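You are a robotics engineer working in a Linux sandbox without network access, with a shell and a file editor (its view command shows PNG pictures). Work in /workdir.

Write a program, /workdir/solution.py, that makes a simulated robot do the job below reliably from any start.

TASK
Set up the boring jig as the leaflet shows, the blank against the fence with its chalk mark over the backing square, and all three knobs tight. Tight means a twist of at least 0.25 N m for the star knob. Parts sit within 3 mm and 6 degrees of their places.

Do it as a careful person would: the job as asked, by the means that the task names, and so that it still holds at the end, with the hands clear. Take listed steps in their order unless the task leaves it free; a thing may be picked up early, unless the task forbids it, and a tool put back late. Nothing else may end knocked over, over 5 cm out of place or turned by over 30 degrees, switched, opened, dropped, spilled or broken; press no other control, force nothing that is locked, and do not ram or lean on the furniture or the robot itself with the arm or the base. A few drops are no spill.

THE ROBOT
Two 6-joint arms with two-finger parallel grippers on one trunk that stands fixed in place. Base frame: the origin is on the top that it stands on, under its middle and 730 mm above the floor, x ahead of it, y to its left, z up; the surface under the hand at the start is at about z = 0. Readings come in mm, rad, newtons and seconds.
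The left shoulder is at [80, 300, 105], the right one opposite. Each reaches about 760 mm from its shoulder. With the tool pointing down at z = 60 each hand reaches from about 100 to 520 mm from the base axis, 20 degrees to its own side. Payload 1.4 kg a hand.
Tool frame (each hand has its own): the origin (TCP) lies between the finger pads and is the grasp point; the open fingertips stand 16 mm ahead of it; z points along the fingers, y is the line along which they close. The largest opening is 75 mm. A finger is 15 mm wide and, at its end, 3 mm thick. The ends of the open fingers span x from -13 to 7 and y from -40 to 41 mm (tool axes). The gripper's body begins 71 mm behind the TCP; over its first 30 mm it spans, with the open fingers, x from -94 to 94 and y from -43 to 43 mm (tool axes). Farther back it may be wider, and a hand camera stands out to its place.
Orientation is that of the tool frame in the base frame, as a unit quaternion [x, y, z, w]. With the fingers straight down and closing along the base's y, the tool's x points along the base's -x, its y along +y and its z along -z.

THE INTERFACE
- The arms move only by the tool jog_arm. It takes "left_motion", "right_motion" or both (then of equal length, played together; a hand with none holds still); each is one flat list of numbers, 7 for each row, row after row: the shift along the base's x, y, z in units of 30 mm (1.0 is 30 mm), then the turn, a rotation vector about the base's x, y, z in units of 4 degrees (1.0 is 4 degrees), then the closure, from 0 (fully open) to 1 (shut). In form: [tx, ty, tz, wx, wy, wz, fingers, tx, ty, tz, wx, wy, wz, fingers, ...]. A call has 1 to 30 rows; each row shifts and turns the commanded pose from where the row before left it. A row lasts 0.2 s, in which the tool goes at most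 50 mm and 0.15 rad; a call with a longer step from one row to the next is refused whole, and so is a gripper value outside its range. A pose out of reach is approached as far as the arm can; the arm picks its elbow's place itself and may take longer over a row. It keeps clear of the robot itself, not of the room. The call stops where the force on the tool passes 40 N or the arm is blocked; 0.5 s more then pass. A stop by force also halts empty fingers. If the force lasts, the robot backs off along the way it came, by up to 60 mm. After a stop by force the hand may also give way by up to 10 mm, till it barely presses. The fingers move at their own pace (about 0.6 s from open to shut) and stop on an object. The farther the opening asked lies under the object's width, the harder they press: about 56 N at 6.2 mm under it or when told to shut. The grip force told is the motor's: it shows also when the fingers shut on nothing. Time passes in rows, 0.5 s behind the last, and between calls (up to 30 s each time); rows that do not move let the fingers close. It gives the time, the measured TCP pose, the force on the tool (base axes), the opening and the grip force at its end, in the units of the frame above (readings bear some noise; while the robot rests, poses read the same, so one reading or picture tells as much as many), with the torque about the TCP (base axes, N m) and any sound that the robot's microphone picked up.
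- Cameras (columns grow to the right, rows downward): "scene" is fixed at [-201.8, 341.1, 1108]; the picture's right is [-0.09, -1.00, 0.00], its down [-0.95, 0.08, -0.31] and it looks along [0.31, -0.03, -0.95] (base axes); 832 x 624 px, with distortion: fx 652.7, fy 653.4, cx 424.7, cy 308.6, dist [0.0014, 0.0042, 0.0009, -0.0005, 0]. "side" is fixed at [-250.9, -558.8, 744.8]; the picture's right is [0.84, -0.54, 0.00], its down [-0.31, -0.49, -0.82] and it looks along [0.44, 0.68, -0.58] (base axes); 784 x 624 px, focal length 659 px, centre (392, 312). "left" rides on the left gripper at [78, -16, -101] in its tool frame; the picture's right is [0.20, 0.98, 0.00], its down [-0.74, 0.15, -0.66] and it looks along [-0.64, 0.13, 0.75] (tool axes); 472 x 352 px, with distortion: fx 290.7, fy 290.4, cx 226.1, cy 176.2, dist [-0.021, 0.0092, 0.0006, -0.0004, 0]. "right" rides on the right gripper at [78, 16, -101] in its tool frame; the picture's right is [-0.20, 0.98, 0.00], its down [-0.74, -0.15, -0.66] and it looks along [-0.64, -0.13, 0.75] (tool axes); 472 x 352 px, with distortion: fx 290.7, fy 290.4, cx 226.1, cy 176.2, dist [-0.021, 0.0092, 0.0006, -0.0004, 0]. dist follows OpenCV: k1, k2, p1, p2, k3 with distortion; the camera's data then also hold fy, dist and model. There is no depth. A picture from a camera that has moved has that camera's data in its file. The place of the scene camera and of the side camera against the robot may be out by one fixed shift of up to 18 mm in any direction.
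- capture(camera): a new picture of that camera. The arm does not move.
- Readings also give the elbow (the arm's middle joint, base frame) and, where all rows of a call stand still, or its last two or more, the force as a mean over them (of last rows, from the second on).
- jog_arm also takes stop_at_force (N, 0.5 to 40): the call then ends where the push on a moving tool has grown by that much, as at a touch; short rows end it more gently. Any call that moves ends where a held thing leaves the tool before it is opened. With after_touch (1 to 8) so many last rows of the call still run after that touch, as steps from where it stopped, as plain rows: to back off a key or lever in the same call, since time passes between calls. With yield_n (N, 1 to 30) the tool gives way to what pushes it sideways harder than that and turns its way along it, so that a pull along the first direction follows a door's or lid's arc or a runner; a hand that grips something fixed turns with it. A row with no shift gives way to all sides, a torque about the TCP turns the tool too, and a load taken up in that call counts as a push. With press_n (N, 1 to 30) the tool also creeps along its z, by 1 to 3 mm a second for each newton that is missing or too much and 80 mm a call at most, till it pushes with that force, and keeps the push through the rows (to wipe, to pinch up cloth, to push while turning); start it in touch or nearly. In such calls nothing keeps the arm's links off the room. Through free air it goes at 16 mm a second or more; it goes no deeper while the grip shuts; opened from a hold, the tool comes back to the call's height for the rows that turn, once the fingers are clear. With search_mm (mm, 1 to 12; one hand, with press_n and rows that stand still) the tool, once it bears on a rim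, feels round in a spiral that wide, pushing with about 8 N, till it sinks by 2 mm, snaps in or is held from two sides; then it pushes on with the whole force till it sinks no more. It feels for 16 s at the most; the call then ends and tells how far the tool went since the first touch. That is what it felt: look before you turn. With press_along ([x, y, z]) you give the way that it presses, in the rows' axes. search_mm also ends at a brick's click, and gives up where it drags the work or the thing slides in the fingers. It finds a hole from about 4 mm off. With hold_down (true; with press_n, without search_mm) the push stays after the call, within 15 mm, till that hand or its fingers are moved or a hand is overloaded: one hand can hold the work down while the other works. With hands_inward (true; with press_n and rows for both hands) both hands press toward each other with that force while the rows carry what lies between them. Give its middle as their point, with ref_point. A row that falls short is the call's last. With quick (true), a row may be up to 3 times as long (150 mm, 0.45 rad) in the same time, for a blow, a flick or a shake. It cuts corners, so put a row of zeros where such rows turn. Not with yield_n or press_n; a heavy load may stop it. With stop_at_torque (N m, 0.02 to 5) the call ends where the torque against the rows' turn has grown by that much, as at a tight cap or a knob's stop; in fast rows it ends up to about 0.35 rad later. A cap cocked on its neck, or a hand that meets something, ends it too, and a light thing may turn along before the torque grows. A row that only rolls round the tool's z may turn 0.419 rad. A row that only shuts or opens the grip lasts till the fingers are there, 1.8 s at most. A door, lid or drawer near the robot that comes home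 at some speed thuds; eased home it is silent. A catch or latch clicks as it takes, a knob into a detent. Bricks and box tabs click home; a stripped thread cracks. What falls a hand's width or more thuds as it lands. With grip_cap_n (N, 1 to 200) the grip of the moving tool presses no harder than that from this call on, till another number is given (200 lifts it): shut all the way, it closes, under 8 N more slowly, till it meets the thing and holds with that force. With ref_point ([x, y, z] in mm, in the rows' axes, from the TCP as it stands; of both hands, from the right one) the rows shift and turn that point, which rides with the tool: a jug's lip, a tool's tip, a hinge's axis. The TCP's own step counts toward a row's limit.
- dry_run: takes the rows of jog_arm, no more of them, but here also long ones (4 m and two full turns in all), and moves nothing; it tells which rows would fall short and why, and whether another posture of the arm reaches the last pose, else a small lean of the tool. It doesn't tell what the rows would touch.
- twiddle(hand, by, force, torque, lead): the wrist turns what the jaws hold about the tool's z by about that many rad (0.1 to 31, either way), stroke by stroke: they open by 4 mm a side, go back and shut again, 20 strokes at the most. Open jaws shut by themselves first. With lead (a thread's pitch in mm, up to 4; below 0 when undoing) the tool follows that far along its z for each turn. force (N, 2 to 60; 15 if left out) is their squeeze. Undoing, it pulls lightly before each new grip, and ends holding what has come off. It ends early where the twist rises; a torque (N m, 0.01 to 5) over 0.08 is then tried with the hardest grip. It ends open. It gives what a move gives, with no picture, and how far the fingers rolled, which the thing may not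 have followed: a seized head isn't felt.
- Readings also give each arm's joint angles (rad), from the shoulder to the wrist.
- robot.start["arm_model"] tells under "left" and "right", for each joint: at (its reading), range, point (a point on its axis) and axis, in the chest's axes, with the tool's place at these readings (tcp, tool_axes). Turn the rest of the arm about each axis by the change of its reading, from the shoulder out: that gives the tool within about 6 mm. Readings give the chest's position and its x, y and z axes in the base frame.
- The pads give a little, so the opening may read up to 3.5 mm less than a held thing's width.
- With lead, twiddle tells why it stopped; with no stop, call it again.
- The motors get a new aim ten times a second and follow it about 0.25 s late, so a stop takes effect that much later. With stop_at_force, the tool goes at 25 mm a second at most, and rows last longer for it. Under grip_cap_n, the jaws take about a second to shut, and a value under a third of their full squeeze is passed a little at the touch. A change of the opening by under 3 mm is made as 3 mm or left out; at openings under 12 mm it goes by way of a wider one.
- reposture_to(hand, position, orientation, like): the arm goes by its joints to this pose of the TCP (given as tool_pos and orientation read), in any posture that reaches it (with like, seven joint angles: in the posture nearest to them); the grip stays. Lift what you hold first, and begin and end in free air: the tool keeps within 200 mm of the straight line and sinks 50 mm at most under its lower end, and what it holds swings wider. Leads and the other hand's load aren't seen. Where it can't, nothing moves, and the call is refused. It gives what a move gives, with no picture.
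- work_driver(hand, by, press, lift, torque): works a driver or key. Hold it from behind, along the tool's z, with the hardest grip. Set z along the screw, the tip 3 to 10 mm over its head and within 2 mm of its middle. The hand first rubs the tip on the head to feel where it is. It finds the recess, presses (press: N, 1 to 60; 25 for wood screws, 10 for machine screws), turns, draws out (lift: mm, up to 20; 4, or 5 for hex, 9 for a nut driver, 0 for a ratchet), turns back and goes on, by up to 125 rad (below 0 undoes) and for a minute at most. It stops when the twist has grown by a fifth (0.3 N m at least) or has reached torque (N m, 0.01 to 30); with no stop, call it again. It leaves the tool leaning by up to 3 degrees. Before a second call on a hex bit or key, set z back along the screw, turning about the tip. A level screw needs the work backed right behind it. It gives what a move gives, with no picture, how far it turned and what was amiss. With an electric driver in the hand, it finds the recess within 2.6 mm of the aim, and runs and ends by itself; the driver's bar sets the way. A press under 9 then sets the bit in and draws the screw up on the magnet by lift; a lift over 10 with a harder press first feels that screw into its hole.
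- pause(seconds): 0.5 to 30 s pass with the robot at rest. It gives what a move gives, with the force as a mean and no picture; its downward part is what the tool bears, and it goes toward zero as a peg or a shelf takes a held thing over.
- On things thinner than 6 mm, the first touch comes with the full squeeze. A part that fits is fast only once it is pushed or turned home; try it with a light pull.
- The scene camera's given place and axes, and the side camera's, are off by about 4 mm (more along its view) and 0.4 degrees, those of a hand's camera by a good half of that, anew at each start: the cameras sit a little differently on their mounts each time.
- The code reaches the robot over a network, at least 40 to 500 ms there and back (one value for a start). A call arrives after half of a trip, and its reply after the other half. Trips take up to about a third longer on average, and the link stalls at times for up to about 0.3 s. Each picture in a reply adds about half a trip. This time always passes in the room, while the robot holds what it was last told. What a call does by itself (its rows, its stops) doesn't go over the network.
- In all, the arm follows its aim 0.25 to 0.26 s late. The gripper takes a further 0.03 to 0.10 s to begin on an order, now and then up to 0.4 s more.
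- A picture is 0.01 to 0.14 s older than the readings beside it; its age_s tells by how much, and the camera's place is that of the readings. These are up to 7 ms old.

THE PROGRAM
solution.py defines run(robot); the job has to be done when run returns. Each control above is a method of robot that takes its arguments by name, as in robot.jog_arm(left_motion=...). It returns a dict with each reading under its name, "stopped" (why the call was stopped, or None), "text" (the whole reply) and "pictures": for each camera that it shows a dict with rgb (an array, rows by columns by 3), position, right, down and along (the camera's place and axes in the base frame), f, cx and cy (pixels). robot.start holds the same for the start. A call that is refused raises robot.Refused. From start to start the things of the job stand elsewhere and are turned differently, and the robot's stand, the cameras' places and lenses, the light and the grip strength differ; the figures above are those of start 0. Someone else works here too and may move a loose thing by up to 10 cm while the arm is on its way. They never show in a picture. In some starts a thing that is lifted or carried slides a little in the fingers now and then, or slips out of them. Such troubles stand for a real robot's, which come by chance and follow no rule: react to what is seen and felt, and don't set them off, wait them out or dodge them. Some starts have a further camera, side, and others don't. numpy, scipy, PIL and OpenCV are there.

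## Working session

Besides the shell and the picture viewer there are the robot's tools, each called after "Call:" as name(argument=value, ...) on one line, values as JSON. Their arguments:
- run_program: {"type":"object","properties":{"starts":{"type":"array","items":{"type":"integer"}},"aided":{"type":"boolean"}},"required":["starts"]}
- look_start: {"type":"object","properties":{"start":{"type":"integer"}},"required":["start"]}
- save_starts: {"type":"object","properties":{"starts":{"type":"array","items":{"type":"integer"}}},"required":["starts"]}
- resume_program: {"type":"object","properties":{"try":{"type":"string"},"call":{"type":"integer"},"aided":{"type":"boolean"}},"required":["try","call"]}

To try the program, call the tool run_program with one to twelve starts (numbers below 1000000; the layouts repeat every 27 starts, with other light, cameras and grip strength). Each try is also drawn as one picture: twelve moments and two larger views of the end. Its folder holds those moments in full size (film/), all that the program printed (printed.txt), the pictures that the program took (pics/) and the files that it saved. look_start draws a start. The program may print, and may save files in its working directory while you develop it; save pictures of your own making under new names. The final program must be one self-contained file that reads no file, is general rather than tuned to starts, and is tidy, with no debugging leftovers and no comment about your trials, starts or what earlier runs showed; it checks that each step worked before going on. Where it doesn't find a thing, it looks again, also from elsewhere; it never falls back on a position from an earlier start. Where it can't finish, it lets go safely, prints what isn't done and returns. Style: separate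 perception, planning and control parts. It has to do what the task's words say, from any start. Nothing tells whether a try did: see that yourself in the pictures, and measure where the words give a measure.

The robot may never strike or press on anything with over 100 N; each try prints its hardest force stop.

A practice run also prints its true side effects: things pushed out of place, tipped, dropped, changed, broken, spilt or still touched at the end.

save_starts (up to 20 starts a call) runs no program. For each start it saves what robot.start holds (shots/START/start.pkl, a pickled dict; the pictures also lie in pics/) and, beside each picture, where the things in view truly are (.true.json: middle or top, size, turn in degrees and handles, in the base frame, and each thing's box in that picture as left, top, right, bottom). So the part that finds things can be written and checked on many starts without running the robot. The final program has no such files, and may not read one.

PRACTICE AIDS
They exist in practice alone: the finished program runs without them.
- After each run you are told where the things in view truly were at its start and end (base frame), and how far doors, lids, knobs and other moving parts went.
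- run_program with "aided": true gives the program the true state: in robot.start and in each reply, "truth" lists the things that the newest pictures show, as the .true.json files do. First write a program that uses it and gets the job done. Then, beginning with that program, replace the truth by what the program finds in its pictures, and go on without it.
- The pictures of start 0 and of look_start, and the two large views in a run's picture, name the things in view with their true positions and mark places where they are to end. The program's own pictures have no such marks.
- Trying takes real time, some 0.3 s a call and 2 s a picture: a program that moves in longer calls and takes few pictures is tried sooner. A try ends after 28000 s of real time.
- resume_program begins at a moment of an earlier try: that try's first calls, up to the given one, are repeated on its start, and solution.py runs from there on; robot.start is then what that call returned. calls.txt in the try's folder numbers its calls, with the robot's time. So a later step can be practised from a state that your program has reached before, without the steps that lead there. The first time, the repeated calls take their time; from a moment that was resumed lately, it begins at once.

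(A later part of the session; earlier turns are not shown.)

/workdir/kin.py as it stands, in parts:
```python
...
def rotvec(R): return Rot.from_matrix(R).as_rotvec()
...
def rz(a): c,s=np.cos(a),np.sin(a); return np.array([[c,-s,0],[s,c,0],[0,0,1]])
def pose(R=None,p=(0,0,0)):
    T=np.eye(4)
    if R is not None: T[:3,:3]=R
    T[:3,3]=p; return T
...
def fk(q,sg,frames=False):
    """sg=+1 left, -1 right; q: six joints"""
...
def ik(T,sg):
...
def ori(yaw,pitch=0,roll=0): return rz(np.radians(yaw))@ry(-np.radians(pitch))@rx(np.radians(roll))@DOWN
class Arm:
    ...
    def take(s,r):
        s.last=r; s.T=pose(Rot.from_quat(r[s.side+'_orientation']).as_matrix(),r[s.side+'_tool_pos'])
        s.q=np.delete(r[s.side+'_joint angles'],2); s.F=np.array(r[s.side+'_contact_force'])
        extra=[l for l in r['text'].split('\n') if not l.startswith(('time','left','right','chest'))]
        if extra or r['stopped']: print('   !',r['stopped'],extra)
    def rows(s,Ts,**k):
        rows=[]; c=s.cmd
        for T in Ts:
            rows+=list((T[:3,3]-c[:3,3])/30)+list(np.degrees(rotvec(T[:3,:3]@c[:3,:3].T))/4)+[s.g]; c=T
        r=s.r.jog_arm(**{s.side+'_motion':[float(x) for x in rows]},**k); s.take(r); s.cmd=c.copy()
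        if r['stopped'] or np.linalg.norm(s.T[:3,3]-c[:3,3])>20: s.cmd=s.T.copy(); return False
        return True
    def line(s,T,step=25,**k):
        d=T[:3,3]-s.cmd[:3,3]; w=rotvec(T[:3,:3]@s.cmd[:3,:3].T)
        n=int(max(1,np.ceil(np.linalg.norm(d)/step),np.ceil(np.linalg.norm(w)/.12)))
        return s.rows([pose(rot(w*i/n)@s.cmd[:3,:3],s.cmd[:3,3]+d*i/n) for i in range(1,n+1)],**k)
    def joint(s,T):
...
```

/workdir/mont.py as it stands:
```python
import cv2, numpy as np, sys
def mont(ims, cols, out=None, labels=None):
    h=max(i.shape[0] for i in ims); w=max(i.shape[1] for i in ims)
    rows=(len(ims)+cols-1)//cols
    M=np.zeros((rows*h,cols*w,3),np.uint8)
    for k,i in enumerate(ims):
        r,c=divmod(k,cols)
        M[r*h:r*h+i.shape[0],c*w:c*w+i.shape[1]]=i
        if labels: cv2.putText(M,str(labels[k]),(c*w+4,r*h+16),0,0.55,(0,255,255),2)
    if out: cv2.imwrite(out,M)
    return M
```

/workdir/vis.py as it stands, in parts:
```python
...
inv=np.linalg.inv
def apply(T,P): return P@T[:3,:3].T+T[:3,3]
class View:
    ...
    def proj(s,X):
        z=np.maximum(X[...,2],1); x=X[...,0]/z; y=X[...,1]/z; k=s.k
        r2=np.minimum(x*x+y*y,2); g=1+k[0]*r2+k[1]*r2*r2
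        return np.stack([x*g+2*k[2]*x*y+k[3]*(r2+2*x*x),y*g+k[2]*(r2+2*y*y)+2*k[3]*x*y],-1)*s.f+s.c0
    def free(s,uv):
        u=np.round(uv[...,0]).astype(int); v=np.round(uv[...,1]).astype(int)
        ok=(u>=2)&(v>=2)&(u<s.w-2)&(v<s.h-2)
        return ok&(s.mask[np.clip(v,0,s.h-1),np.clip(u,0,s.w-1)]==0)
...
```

View /workdir/v/a.png

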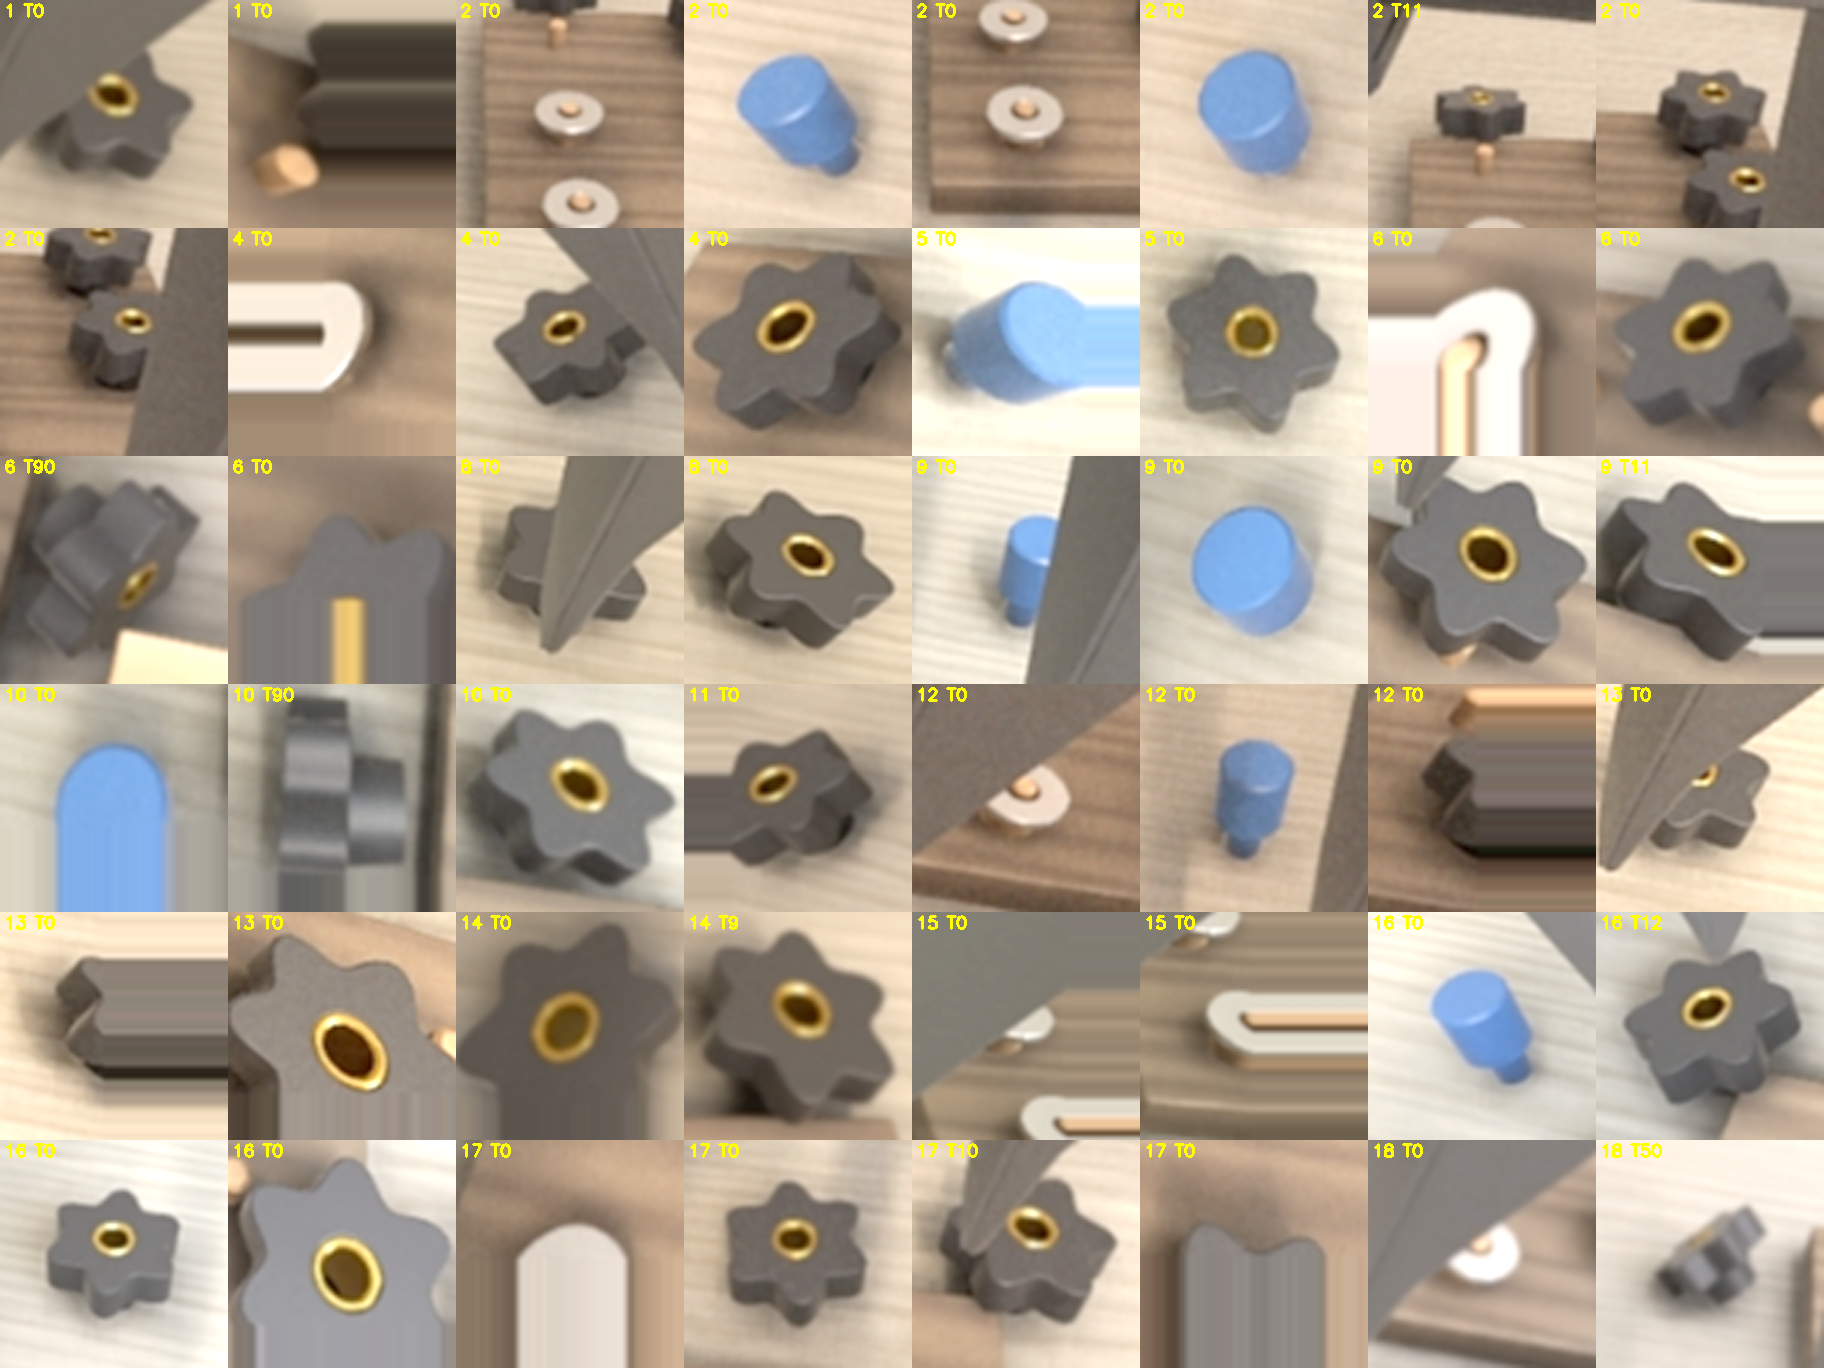

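```bash
cd /workdir; cat > col1.py <<'E'
from vis import *
import json
np.set_printoptions(linewidth=200,suppress=True,precision=2)
S={}
def feat(p): p=np.log(np.asarray(p,float)+4); return np.array([p[0]-p[1],p[2]-p[1],p[1]])
for s in range(40):
    d=pickle.load(open('shots/%d/start.pkl'%s,'rb'))
    for cam in ('scene','side','left','right'):
        v=View(d['pictures'][cam]); th=json.load(open('shots/%d/pics/000_%s.true.json'%(s,cam)))['things']
        g=np.stack(np.meshgrid(np.arange(0,500,5.),np.arange(-450,750,5.),[0.]),-1).reshape(-1,3); X=apply(inv(v.T),g); uv=v.proj(X); ok=v.free(uv)&(X[:,2]>50)
        if cam in('left','right'): ok&=uv[:,1]<115
        px=v.rgb[uv[ok,1].astype(int),uv[ok,0].astype(int)]; F=feat(px.T).T
        if len(F)<100: continue
        m=np.median(F,0)
        for i in range(8): w=np.exp(-.5*(((F-m)/[.04,.05,.25])**2).sum(1)); m=w@F/w.sum()
        S.setdefault(('table',cam[:1]=='s'),[]).append(m)
        if cam in('left','right'): continue
        off=np.median([np.array([(t['box'][0]+t['box'][2])/2,(t['box'][1]+t['box'][3])/2])-v.proj(apply(inv(v.T),np.array(t['centre']))) for t in th if 'box' in t and max(t['size'])<100],0)
        for t in th:
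            if 'box' not in t or t['name'] in('cross screw','jig leaflet'): continue
            sz=np.array(t['size']); a=np.linspace(-.35,.35,7)
            P=np.stack(np.meshgrid(a*sz[0],a*sz[1],[0]),-1).reshape(-1,3)@rz(np.radians(t['yaw'])).T+[*t['centre'][:2],min(36,t['foot_top_z'][1]) if t['name']=='jig base' else t['foot_top_z'][1]]
            uv=v.proj(apply(inv(v.T),P))+off; uv=uv[v.free(uv)]
            if len(uv)>20: S.setdefault((t['name'],True),[]).append(np.median(feat(v.rgb[np.round(uv[:,1]).astype(int),np.round(uv[:,0]).astype(int)].T).T,0)-m)
for k,a in S.items():
    a=np.array(a); print('%-20s'%k[0],k[1],len(a),'med',np.median(a,0),'p8',np.percentile(a,8,0),'p92',np.percentile(a,92,0))
E
python3 col1.py
```

```text
table                True 80 med [ 0.1  -0.15  4.96] p8 [ 0.05 -0.21  4.78] p92 [ 0.15 -0.09  5.09]
backing square       True 79 med [ 0.19 -0.26 -0.13] p8 [ 0.17 -0.28 -0.25] p92 [ 0.21 -0.21 -0.04]
beech fence          True 80 med [ 0.19 -0.25  0.09] p8 [ 0.12 -0.27 -0.15] p92 [ 0.2  -0.09  0.19]
washer               True 151 med [ 0.    0.03 -0.17] p8 [-0.03 -0.01 -0.31] p92 [0.03 0.07 0.02]
stop pin             True 151 med [-0.4   0.49 -0.4 ] p8 [-0.48  0.39 -0.59] p92 [-0.25  0.53 -0.13]
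opener blank         True 79 med [ 0.19 -0.08 -0.5 ] p8 [-0.03 -0.13 -0.62] p92 [0.24 0.09 0.31]
heel block           True 77 med [ 0.06 -0.14  0.31] p8 [ 0.02 -0.17  0.21] p92 [ 0.09 -0.11  0.41]
clamp bar            True 79 med [ 0.86 -0.03 -0.71] p8 [ 0.64 -0.08 -0.88] p92 [ 0.95  0.03 -0.44]
star knob            True 235 med [ 0.02  0.01 -1.09] p8 [ 0.   -0.04 -1.21] p92 [ 0.05  0.06 -0.82]
screw block          True 25 med [ 0.09 -0.07 -0.61] p8 [-0.02 -0.1  -0.89] p92 [ 0.11  0.09 -0.5 ]
table                False 80 med [ 0.1  -0.15  5.04] p8 [ 0.05 -0.24  4.81] p92 [ 0.2  -0.09  5.27]
knob board           True 44 med [ 0.12 -0.1  -0.64] p8 [ 0.1  -0.13 -0.82] p92 [ 0.13 -0.08 -0.51]
stop holder          True 46 med [ 0.13 -0.11 -0.47] p8 [ 0.01 -0.14 -0.67] p92 [ 0.14  0.04 -0.38]
cross screwdriver    True 52 med [-0.02  0.02 -0.2 ] p8 [-0.04  0.   -0.47] p92 [-0.    0.09  0.12]
thumb nut            True 6 med [ 0.16 -0.39 -0.72] p8 [ 0.02 -0.75 -1.02] p92 [ 0.2   0.03 -0.32]
oak backboard        True 7 med [ 0.21 -0.27 -0.17] p8 [ 0.2  -0.31 -0.24] p92 [ 0.24 -0.22 -0.14]
jig base             True 22 med [ 0.09 -0.18  0.21] p8 [ 0.07 -0.2   0.12] p92 [ 0.1  -0.14  0.28]
cast opener          True 22 med [ 0.81  0.03 -0.74] p8 [ 0.02  0.01 -0.86] p92 [ 0.88  0.05 -0.25]
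```

```bash
cd /workdir
cat kin.py > solution.py; cat >> solution.py <<'E'
def run(robot):
    log=open('log.txt','w'); np.set_printoptions(linewidth=200,suppress=True,precision=2)
    L=Arm(robot,'left'); R=Arm(robot,'right'); out=[]; rec=[]
    def shot(a,tag): out.append(dict(a.shot(),tag=tag,TL=L.T.copy(),TR=R.T.copy()))
    L.joint(pose(ori(-40),(300,130,150)))
    R.joint(pose(ori(55,45),(290,-110,215))); shot(R,'look')
    L.joint(pose(ori(-130),(300,130,150))); shot(R,'look')
    L.joint(pose(ori(50),(300,130,150))); shot(R,'look')
    L.joint(pose(ori(0),(300,130,150))); shot(R,'look')
    R.joint(pose(ori(0,0),(300,-300,150)))
    for p in ((300,250,140),(400,150,120)):
        L.joint(pose(ori(-10),p)); q0=ik(L.cmd,1)
        for amp in (.3,.6,.9,1.2,.9,.6,.3,0,-.3,-.6,-.9,-1.2,-.9,-.6,-.3,0,.3,.6,1.2,-1.2,1.2,0):
            L.rows([fk(q0+np.radians(amp)*np.array([1,1,-1,1,1,1]),1)])
            print(amp,np.degrees(ik(L.T,1)-q0)*[1,1,-1,1,1,1],L.F,L.last['time'],file=log)
        for i in range(2):
            L.take(robot.pause(seconds=3)); print('p',np.degrees(ik(L.T,1)-q0)*[1,1,-1,1,1,1],L.F,file=log)
    pickle.dump(out,open('caps.pkl','wb'))
E
```

```text
(no output)
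```

Call:
run_program(starts=[12])

```text
start 12: the program ran to its end; ended at 87 s after 60 calls; force stops 0; side effects: none; picture: runs/007_start12/film.png
truly, at the start (base frame, mm): backing square middle [104.0, 86.0, 6.0], turned 21.0 degrees; beech fence middle [423.0, 250.0, 15.0], turned -90.0 degrees; washer middle [335.0, 527.0, 25.0], turned -90.0 degrees; stop pin middle [481.0, 288.0, 18.0], turned 86.0 degrees; washer middle [285.0, 527.0, 25.0], turned -90.0 degrees; stop pin middle [281.0, 604.0, 18.0], turned 111.0 degrees; opener blank middle [174.0, -65.0, 11.0], turned -14.0 degrees; heel block middle [366.0, -25.0, 13.0], turned -144.0 degrees; clamp bar middle [313.0, -133.0, 7.0], turned -100.0 degrees; star knob middle [484.0, 522.0, 12.0], turned 124.0 degrees; star knob middle [464.0, 446.0, 12.0], turned -141.0 degrees; star knob middle [289.0, 468.0, 27.0], turned -113.0 degrees; cross screwdriver middle [338.0, -225.0, 15.0], turned 0.0 degrees; stop holder middle [208.0, 485.0, 10.0], turned -90.0 degrees; screw block middle [463.0, -420.0, 11.0], turned -90.0 degrees; cast opener middle [258.0, -315.0, 17.0], turned 0.0 degrees
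truly, at the end (base frame, mm): backing square middle [104.0, 86.0, 6.0], turned 21.0 degrees; beech fence middle [423.0, 250.0, 15.0], turned -90.0 degrees; washer middle [335.0, 527.0, 25.0], turned -90.0 degrees; stop pin middle [481.0, 288.0, 18.0], turned 86.0 degrees; washer middle [285.0, 527.0, 25.0], turned -90.0 degrees; stop pin middle [281.0, 604.0, 18.0], turned 111.0 degrees; opener blank middle [174.0, -65.0, 11.0], turned -14.0 degrees; heel block middle [366.0, -25.0, 13.0], turned -144.0 degrees; clamp bar middle [313.0, -133.0, 7.0], turned -100.0 degrees; star knob middle [484.0, 522.0, 12.0], turned 124.0 degrees; star knob middle [464.0, 446.0, 12.0], turned -141.0 degrees; star knob middle [289.0, 468.0, 27.0], turned -113.0 degrees; cast opener middle [258.0, -315.0, 17.0], turned 0.0 degrees; cross screwdriver middle [338.0, -225.0, 15.0], turned 0.0 degrees; jig base middle [278.0, 250.0, 41.0], turned -90.0 degrees; cross screw middle [463.0, -398.0, 24.0], turned -90.0 degrees
```

```bash
cd /workdir; cat runs/007_start12/log.txt; cat > gr1.py <<'E'
from vis import *
from mont import mont
C=pickle.load(open('runs/007_start12/caps.pkl','rb')); ims=[]
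def box(T,v,im,z,lo,hi,col):
    c=np.array([[x,y,zz] for x in (lo[0],hi[0]) for y in (lo[1],hi[1]) for zz in (lo[2],hi[2])],float); uv=(v.proj(apply(T,c))*z).astype(int)
    for i in range(8):
        for b in (1,2,4):
            if not i&b: cv2.line(im,tuple(uv[i].tolist()),tuple(uv[i|b].tolist()),col,1,cv2.LINE_AA)
for c in C:
    v=View(c); z=1.9; im=(np.clip(cv2.resize(v.rgb[...,::-1],None,fx=z,fy=z,interpolation=cv2.INTER_CUBIC)/220,0,1)**.6*255).astype(np.uint8)
    T=inv(v.T)@c['TL']
    box(T,v,im,z,(-94,-43,-101),(10,43,-71),(0,255,0)); box(T,v,im,z,(63,-31,-116),(93,-1,-86),(0,0,255)); box(T,v,im,z,(-6,-40,14),(7,40,16),(255,0,0))
    ims.append(im[:520][::-1,::-1].copy())
mont(ims,2,'v/a.png')
E
python3 gr1.py
```

```text
0.3 [-0.01  0.69  0.36  0.37  0.03  0.23] [-0.5  0.  -0.8] 25.4
0.6 [0.37 0.75 0.5  0.37 0.39 0.62] [-1.2  2.  -1. ] 26.4
0.9 [0.48 1.06 0.82 0.66 0.69 0.97] [-6.2  1.7 -2.6] 27.4
1.2 [0.79 1.09 1.13 0.94 0.69 1.04] [-5.9  2.5 -3.2] 28.5
0.9 [0.63 1.22 1.12 0.72 0.93 1.12] [ 5.4 -2.8  2.5] 29.5
0.6 [0.79 1.19 0.99 0.72 0.92 1.15] [2.5 0.1 1.8] 30.5
0.3 [0.56 0.79 0.51 0.48 0.6  0.35] [1.1 0.  0.9] 31.5
0 [0.27 0.27 0.04 0.03 0.2  0.52] [-1.9  0.6 -1.5] 32.5
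-0.3 [-0.22  0.13 -0.2  -0.35 -0.23  0.03] [-0.9 -0.3 -0.3] 33.5
-0.6 [-0.43  0.03 -0.17 -0.36 -0.44 -0.3 ] [5.9 0.7 2.1] 34.5
-0.9 [-0.79 -0.31 -0.61 -0.84 -0.75 -0.54] [ 1.5 -0.4  0.4] 35.5
-1.2 [-1.19 -0.9  -0.95 -1.19 -1.04 -0.93] [ 1.7 -1.   1.7] 36.5
-0.9 [-0.9  -0.77 -0.88 -1.01 -0.95 -0.88] [-3.2  0.6 -3.2] 37.6
-0.6 [-0.73 -0.66 -0.62 -0.72 -0.61 -0.71] [-1.3  1.1 -1.3] 38.6
-0.3 [-0.63 -0.62 -0.57 -0.61 -0.74 -0.61] [-1.3  1.5  0.2] 39.6
0 [-0.2  -0.04  0.09 -0.13 -0.32 -0.3 ] [0.2 0.1 1.1] 40.7
0.3 [-0.04  0.1   0.15  0.05  0.   -0.14] [-2.2  1.6 -0.9] 41.7
0.6 [ 0.14  0.34  0.34  0.27  0.32 -0.08] [-1.4 -0.2 -1.6] 42.7
1.2 [0.84 1.58 1.41 1.1  0.88 0.98] [4.5 1.5 0.4] 43.7
-1.2 [-0.98 -0.99 -0.97 -1.21 -0.92 -1.07] [ 4.9 -2.4  2.7] 44.7
1.2 [1.08 0.82 0.93 1.09 1.26 1.1 ] [-5.2  2.7 -2.6] 45.7
0 [0.12 0.43 0.31 0.13 0.2  0.36] [ 1.5 -0.4  1.1] 46.8
p [0.09 0.4  0.25 0.1  0.2  0.33] [ 1.3 -0.9 -0.3]
p [0.09 0.4  0.25 0.1  0.2  0.33] [ 2.6 -1.6  1.3]
0.3 [ 0.22 -0.12  0.28  0.28  0.4   0.35] [-2.8  1.3 -1. ] 57.5
0.6 [0.48 0.13 0.32 0.47 0.51 0.61] [-2.8  1.6 -1.3] 58.5
0.9 [0.76 0.31 0.5  0.58 0.84 0.89] [ 5.  -1.4  1.8] 59.5
1.2 [0.95 0.73 0.75 0.85 1.05 0.98] [-3.8  1.8 -1.6] 60.5
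0.9 [0.68 0.73 0.7  0.77 0.95 0.81] [-7.6  2.7 -2.7] 61.5
0.6 [0.58 0.81 0.86 0.85 0.59 0.71] [ 1.1 -0.6  0.6] 62.6
0.3 [0.32 0.68 0.43 0.25 0.44 0.45] [ 3.4 -1.6  0.8] 63.5
0 [0.18 0.44 0.22 0.1  0.26 0.43] [ 1.7 -1.3  0.1] 64.6
-0.3 [-0.21  0.37  0.25  0.1  -0.07  0.04] [ 2.1 -1.3  0.7] 65.6
-0.6 [-0.42  0.24  0.   -0.09 -0.29 -0.06] [-0.9 -0.4 -0.3] 66.5
-0.9 [-0.69 -0.36 -0.62 -0.56 -0.63 -0.55] [-7.   2.4 -3.6] 67.6
-1.2 [-0.97 -0.54 -0.8  -0.71 -0.7  -0.95] [-0.8 -0.8 -0.5] 68.6
-0.9 [-0.87 -0.47 -0.66 -0.68 -0.81 -0.97] [0.4 0.6 0.3] 69.6
-0.6 [-0.75 -0.36 -0.57 -0.43 -0.77 -0.62] [-2.8  1.4 -1.5] 70.7
-0.3 [-0.47 -0.44 -0.4  -0.45 -0.45 -0.34] [-2.7  1.4 -1.8] 71.7
0 [-0.26 -0.22 -0.1  -0.16 -0.15 -0.24] [-2.6  0.7 -1.1] 72.8
0.3 [ 0.06  0.26  0.57  0.31  0.   -0.04] [-3.4  0.6 -1. ] 73.7
0.6 [0.22 0.55 0.74 0.47 0.15 0.24] [-1.8  1.9 -1.6] 74.8
1.2 [1.14 1.11 1.31 1.03 1.05 1.05] [-6.9  5.1 -3.1] 75.8
-1.2 [-0.91 -0.17 -0.13 -0.69 -0.86 -1.01] [ 6.9 -4.3  2.9] 76.8
1.2 [1.22 0.89 1.4  1.09 1.01 1.47] [ 3.3 -1.1  1.4] 77.8
0 [0.34 0.63 0.17 0.2  0.15 0.13] [ 7.2 -4.   2.2] 78.8
p [0.32 0.58 0.07 0.15 0.15 0.23] [ 2.6 -1.8  1.7]
p [0.3  0.56 0.04 0.13 0.15 0.2 ] [ 3.  -1.3 -0.2]
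```

View /workdir/v/a.png

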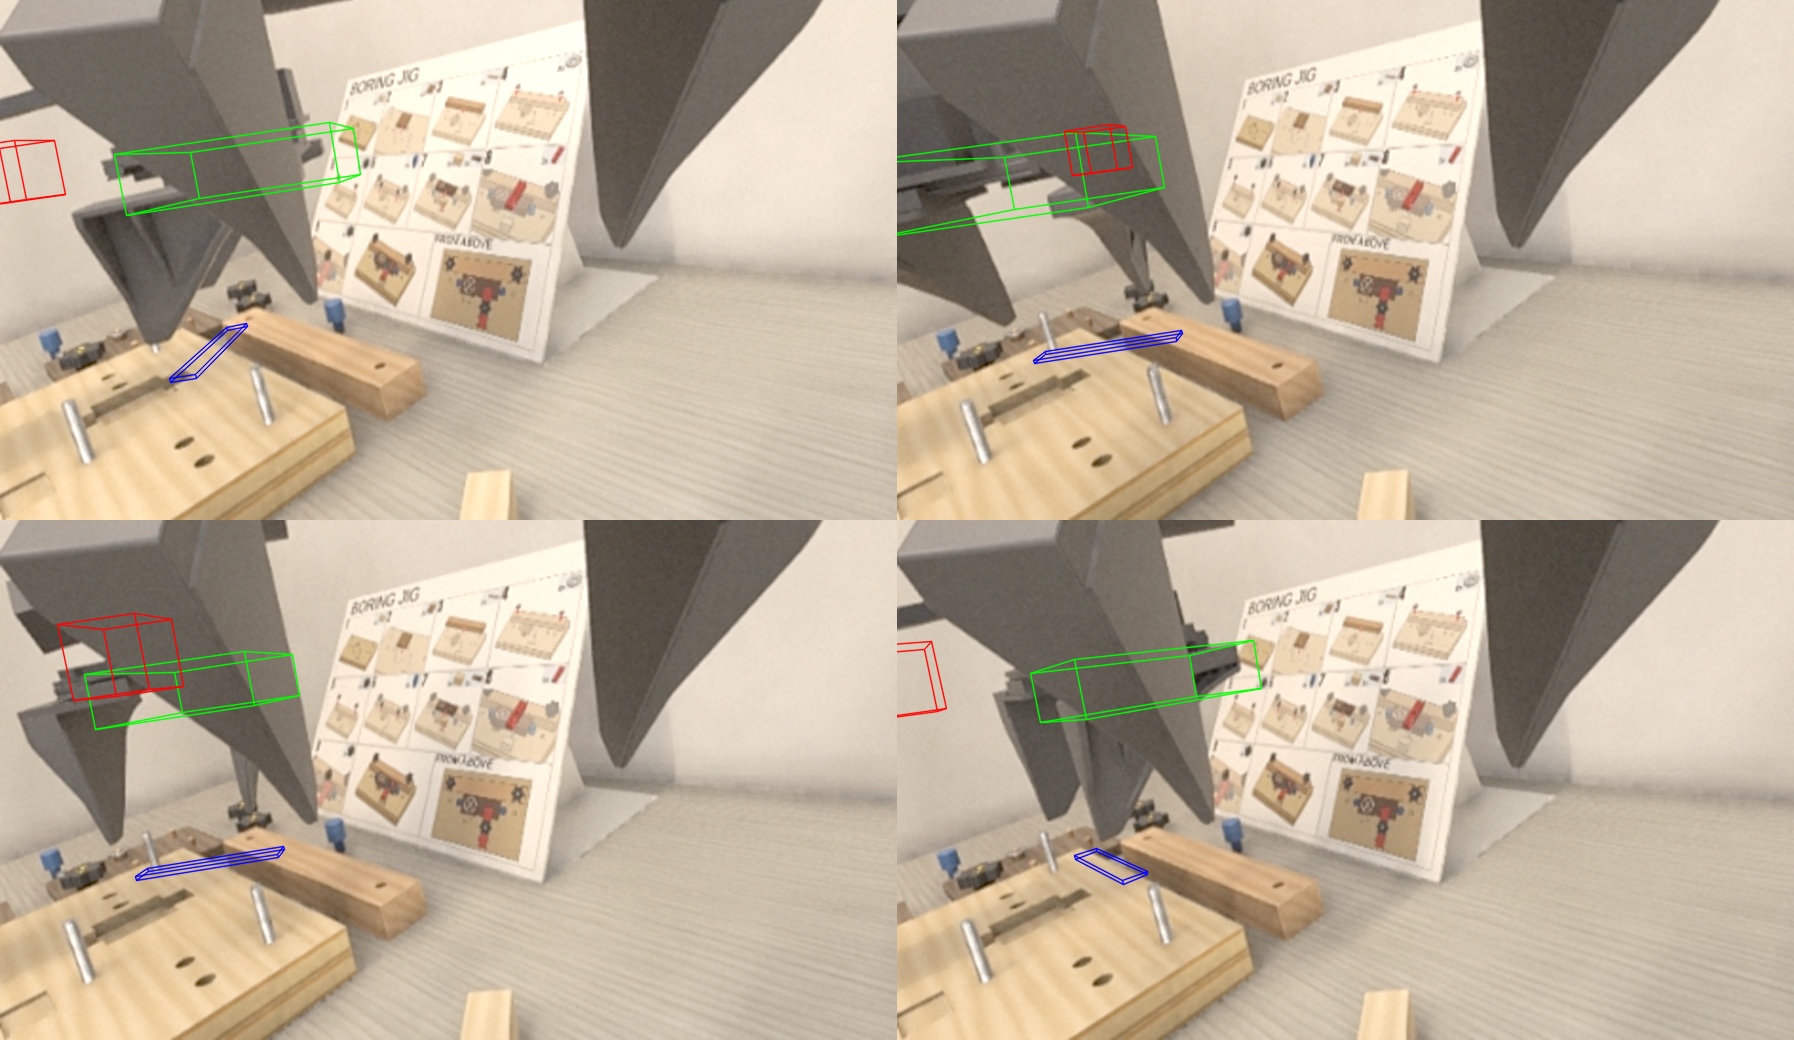

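```bash
cd /workdir; cat kin.py > solution.py; cat >> solution.py <<'E'
def run(robot):
    log=open('log.txt','w'); np.set_printoptions(linewidth=200,suppress=True,precision=1)
    L=Arm(robot,'left')
    p=np.array([330,200,135.]); R=ori(-10)
    L.joint(pose(R,p))
    def rep(tag): print(tag,L.T[:3,3]-L.cmd[:3,3],np.degrees(rotvec(L.T[:3,:3]@L.cmd[:3,:3].T)),L.F,file=log)
    for i in range(5): L.rows([L.cmd]); rep('still')
    for i in range(3): L.rows([L.cmd]*8); rep('still8')
    for i in range(8): L.rows([pose(R,L.cmd[:3,3]-[0,0,2])]); rep('down2')
    for step in (8,2,.8):
        for i in range(4):
            L.line(pose(R,p)); L.line(pose(R,p-[0,0,16]),step=step); rep('down16/%s'%step)
    for i in range(4):
        L.line(pose(R,p)); L.line(pose(R,p-[0,0,16]),step=2,stop_at_force=30); rep('down16f')
    for i in range(6): L.rows([pose(R,L.cmd[:3,3]+[0,.5,0])]); rep('y.5')
    for i in range(6): L.rows([pose(R,L.cmd[:3,3]+[.5,0,0])]); rep('x.5')
    for i in range(5):
        c=L.cmd[:3,3].copy(); L.rows([pose(R,c+(-1)**k*np.array([1,1,1])*a) for k,a in enumerate((4,3,2.2,1.5,1,.5,0))]); rep('dither')
E
```

```text
(no output)
```

Call:
run_program(starts=[12])

```text
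start 12: the program ran to its end; ended at 107 s after 66 calls; force stops 0; side effects: none; picture: runs/008_start12/film.png
truly, at the start (base frame, mm): backing square middle [104.0, 86.0, 6.0], turned 21.0 degrees; beech fence middle [423.0, 250.0, 15.0], turned -90.0 degrees; washer middle [335.0, 527.0, 25.0], turned -90.0 degrees; stop pin middle [481.0, 288.0, 18.0], turned 86.0 degrees; washer middle [285.0, 527.0, 25.0], turned -90.0 degrees; stop pin middle [281.0, 604.0, 18.0], turned 111.0 degrees; opener blank middle [174.0, -65.0, 11.0], turned -14.0 degrees; heel block middle [366.0, -25.0, 13.0], turned -144.0 degrees; clamp bar middle [313.0, -133.0, 7.0], turned -100.0 degrees; star knob middle [484.0, 522.0, 12.0], turned 124.0 degrees; star knob middle [464.0, 446.0, 12.0], turned -141.0 degrees; star knob middle [289.0, 468.0, 27.0], turned -113.0 degrees; cross screwdriver middle [338.0, -225.0, 15.0], turned 0.0 degrees; stop holder middle [208.0, 485.0, 10.0], turned -90.0 degrees; screw block middle [463.0, -420.0, 11.0], turned -90.0 degrees; cast opener middle [258.0, -315.0, 17.0], turned 0.0 degrees
truly, at the end (base frame, mm): backing square middle [104.0, 86.0, 6.0], turned 21.0 degrees; beech fence middle [423.0, 250.0, 15.0], turned -90.0 degrees; washer middle [335.0, 527.0, 25.0], turned -90.0 degrees; stop pin middle [481.0, 288.0, 18.0], turned 86.0 degrees; washer middle [285.0, 527.0, 25.0], turned -90.0 degrees; stop pin middle [281.0, 604.0, 18.0], turned 111.0 degrees; opener blank middle [174.0, -65.0, 11.0], turned -14.0 degrees; heel block middle [366.0, -25.0, 13.0], turned -144.0 degrees; clamp bar middle [313.0, -133.0, 7.0], turned -100.0 degrees; star knob middle [484.0, 522.0, 12.0], turned 124.0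 degrees; star knob middle [464.0, 446.0, 12.0], turned -141.0 degrees; star knob middle [289.0, 468.0, 27.0], turned -113.0 degrees; jig base middle [278.0, 250.0, 41.0], turned -90.0 degrees; cross screwdriver middle [338.0, -225.0, 15.0], turned 0.0 degrees; screw block middle [463.0, -420.0, 11.0], turned -90.0 degrees; cast opener middle [258.0, -315.0, 17.0], turned 0.0 degrees
```

```bash
cd /workdir; cat runs/008_start12/log.txt
```

```text
still [-0.1  1.2 -3.9] [-0.2  0.1  0.1] [ 1.7 -0.6  0.1]
still [-0.1  1.1 -3.9] [-0.2  0.1  0.1] [ 1.3 -0.6 -0.2]
still [-0.1  1.1 -3.9] [-0.2  0.1  0.1] [ 0.8  0.4 -1. ]
still [-0.1  1.1 -3.8] [-0.2  0.1  0.1] [ 0.8  0.2 -0.4]
still [-0.1  1.1 -3.8] [-0.2  0.1  0.1] [ 1.9 -0.1 -0.2]
still8 [-0.1  1.1 -3.8] [-0.2  0.1  0.1] [ 1.  -0.6 -0.2]
still8 [-0.1  1.  -3.7] [-0.2  0.1  0.1] [0.9 1.2 0.8]
still8 [-0.1  1.  -3.7] [-0.2  0.1  0.1] [ 0.8 -0.5 -0.5]
down2 [-0.   1.5 -2.7] [-0.2  0.2  0.1] [ 0.9 -1.   0.4]
down2 [-0.   1.1 -1.7] [-0.2  0.1  0.1] [1.2 0.  1.2]
down2 [0.4 0.3 0.4] [-0.2  0.   0.2] [ 3.9 -0.9  2.2]
down2 [ 0.7  1.  -0.4] [-0.2  0.   0.2] [ 2.3 -0.4  2.6]
down2 [-0.3  1.  -1. ] [-0.2  0.2  0.2] [ 3.  -0.5  0.8]
down2 [-0.3  0.5  0. ] [-0.2  0.2  0.2] [-0.1  0.8 -0.5]
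down2 [0.8 0.1 0.5] [-0.2 -0.1  0.2] [ 1.3 -0.7  0.9]
down2 [0.7 0.2 0.6] [-0.2 -0.1  0.2] [1.8 0.  1.2]
down16/8 [0.2 0.3 0.8] [-0.2  0.   0.2] [ 1.  -0.2  0. ]
down16/8 [-0.6 -0.1  1.6] [-0.2  0.2  0.1] [ 2.4 -0.7  1.3]
down16/8 [0.4 0.6 1.1] [-0.2  0.   0.2] [ 1.9 -1.2  0.9]
down16/8 [-0.6  0.7  1.4] [-0.2  0.2  0.2] [ 1.2 -0.7  1.2]
down16/2 [-0.3  1.2  0.5] [-0.2  0.2  0.2] [ 4.2 -2.   2.3]
down16/2 [-0.6  0.3  0.6] [-0.2  0.1  0.2] [ 0.7 -0.8  0.6]
down16/2 [ 0.6 -0.9  0.8] [-0.2 -0.1  0.1] [0.6 0.9 1.4]
down16/2 [ 0.4 -0.3  0.4] [-0.2  0.   0.2] [ 1.9 -0.8  2.1]
down16/0.8 [-0.4  0.9  0.2] [-0.2  0.1  0.2] [-0.7 -0.7 -1.2]
down16/0.8 [-0.2 -0.7  1.1] [-0.2  0.   0.1] [ 1.6 -0.2  0.5]
down16/0.8 [-0.1 -0.8  1.2] [-0.2  0.   0.1] [ 0.7 -0.9  0.6]
down16/0.8 [-0.6 -1.   0.6] [-0.2  0.1  0.1] [ 3.5 -0.6  1.6]
down16f [-0.3 -0.5  0.4] [-0.2  0.   0.2] [1.5 0.2 1.3]
down16f [ 0.9 -0.7  1.8] [-0.2 -0.2  0.1] [ 0.4 -0.7  0.1]
down16f [0.4 0.2 1.6] [-0.2  0.   0.1] [ 1.7 -1.3  0.6]
down16f [ 0.1 -0.4  0.7] [-0.2  0.   0.1] [1.9 0.1 0.5]
y.5 [ 0.2 -0.9  0.6] [-0.2  0.   0.1] [ 1.4 -0.5  1.4]
y.5 [-0.9 -0.9 -0.3] [-0.2  0.2  0.1] [ 3.  -0.3  1.2]
y.5 [-0.8 -0.9 -0.8] [-0.1  0.4  0.1] [ 2.1 -0.7  1.1]
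y.5 [-0.8 -0.6 -0.6] [-0.1  0.4  0.1] [ 1.4 -1.   0.2]
y.5 [-0.1 -0.2 -1.7] [-0.1  0.4  0.1] [ 1.9 -1.8  0.8]
y.5 [-0.2 -0.7 -1.7] [-0.1  0.4  0.1] [ 2.3 -1.8  1.3]
x.5 [-0.8 -0.9 -1.6] [-0.1  0.4  0.1] [ 1.4 -1.  -0.8]
x.5 [-1.3 -0.8 -1.6] [-0.1  0.4  0.1] [ 1.  -0.6  0.8]
x.5 [-1.7 -0.7 -1.6] [-0.1  0.4  0.1] [-0.7 -0.8 -1.1]
x.5 [-1.3 -1.1  0. ] [-0.2  0.1  0.1] [-1.9  0.   0. ]
x.5 [-1.7 -1.1  0. ] [-0.2  0.   0.2] [-1.5 -0.5 -1.1]
x.5 [-2.1 -1.1  0. ] [-0.2  0.   0.2] [-1.3  0.4 -1.3]
dither [-0.2 -0.7 -0.7] [-0.2 -0.1  0.1] [-0.6  0.3 -0.8]
dither [-0.4 -0.6 -1.2] [-0.1  0.1  0. ] [-2.5  1.8 -1. ]
dither [-0.4 -0.9 -0.6] [-0.2  0.1  0.2] [-1.5  0.6 -0.1]
dither [-0.4 -1.  -0.6] [-0.2  0.   0.2] [ 1.2  0.1 -0.4]
dither [-0.6  0.1 -0.4] [-0.2  0.1  0.2] [ 0.7  0.2 -1.2]
```

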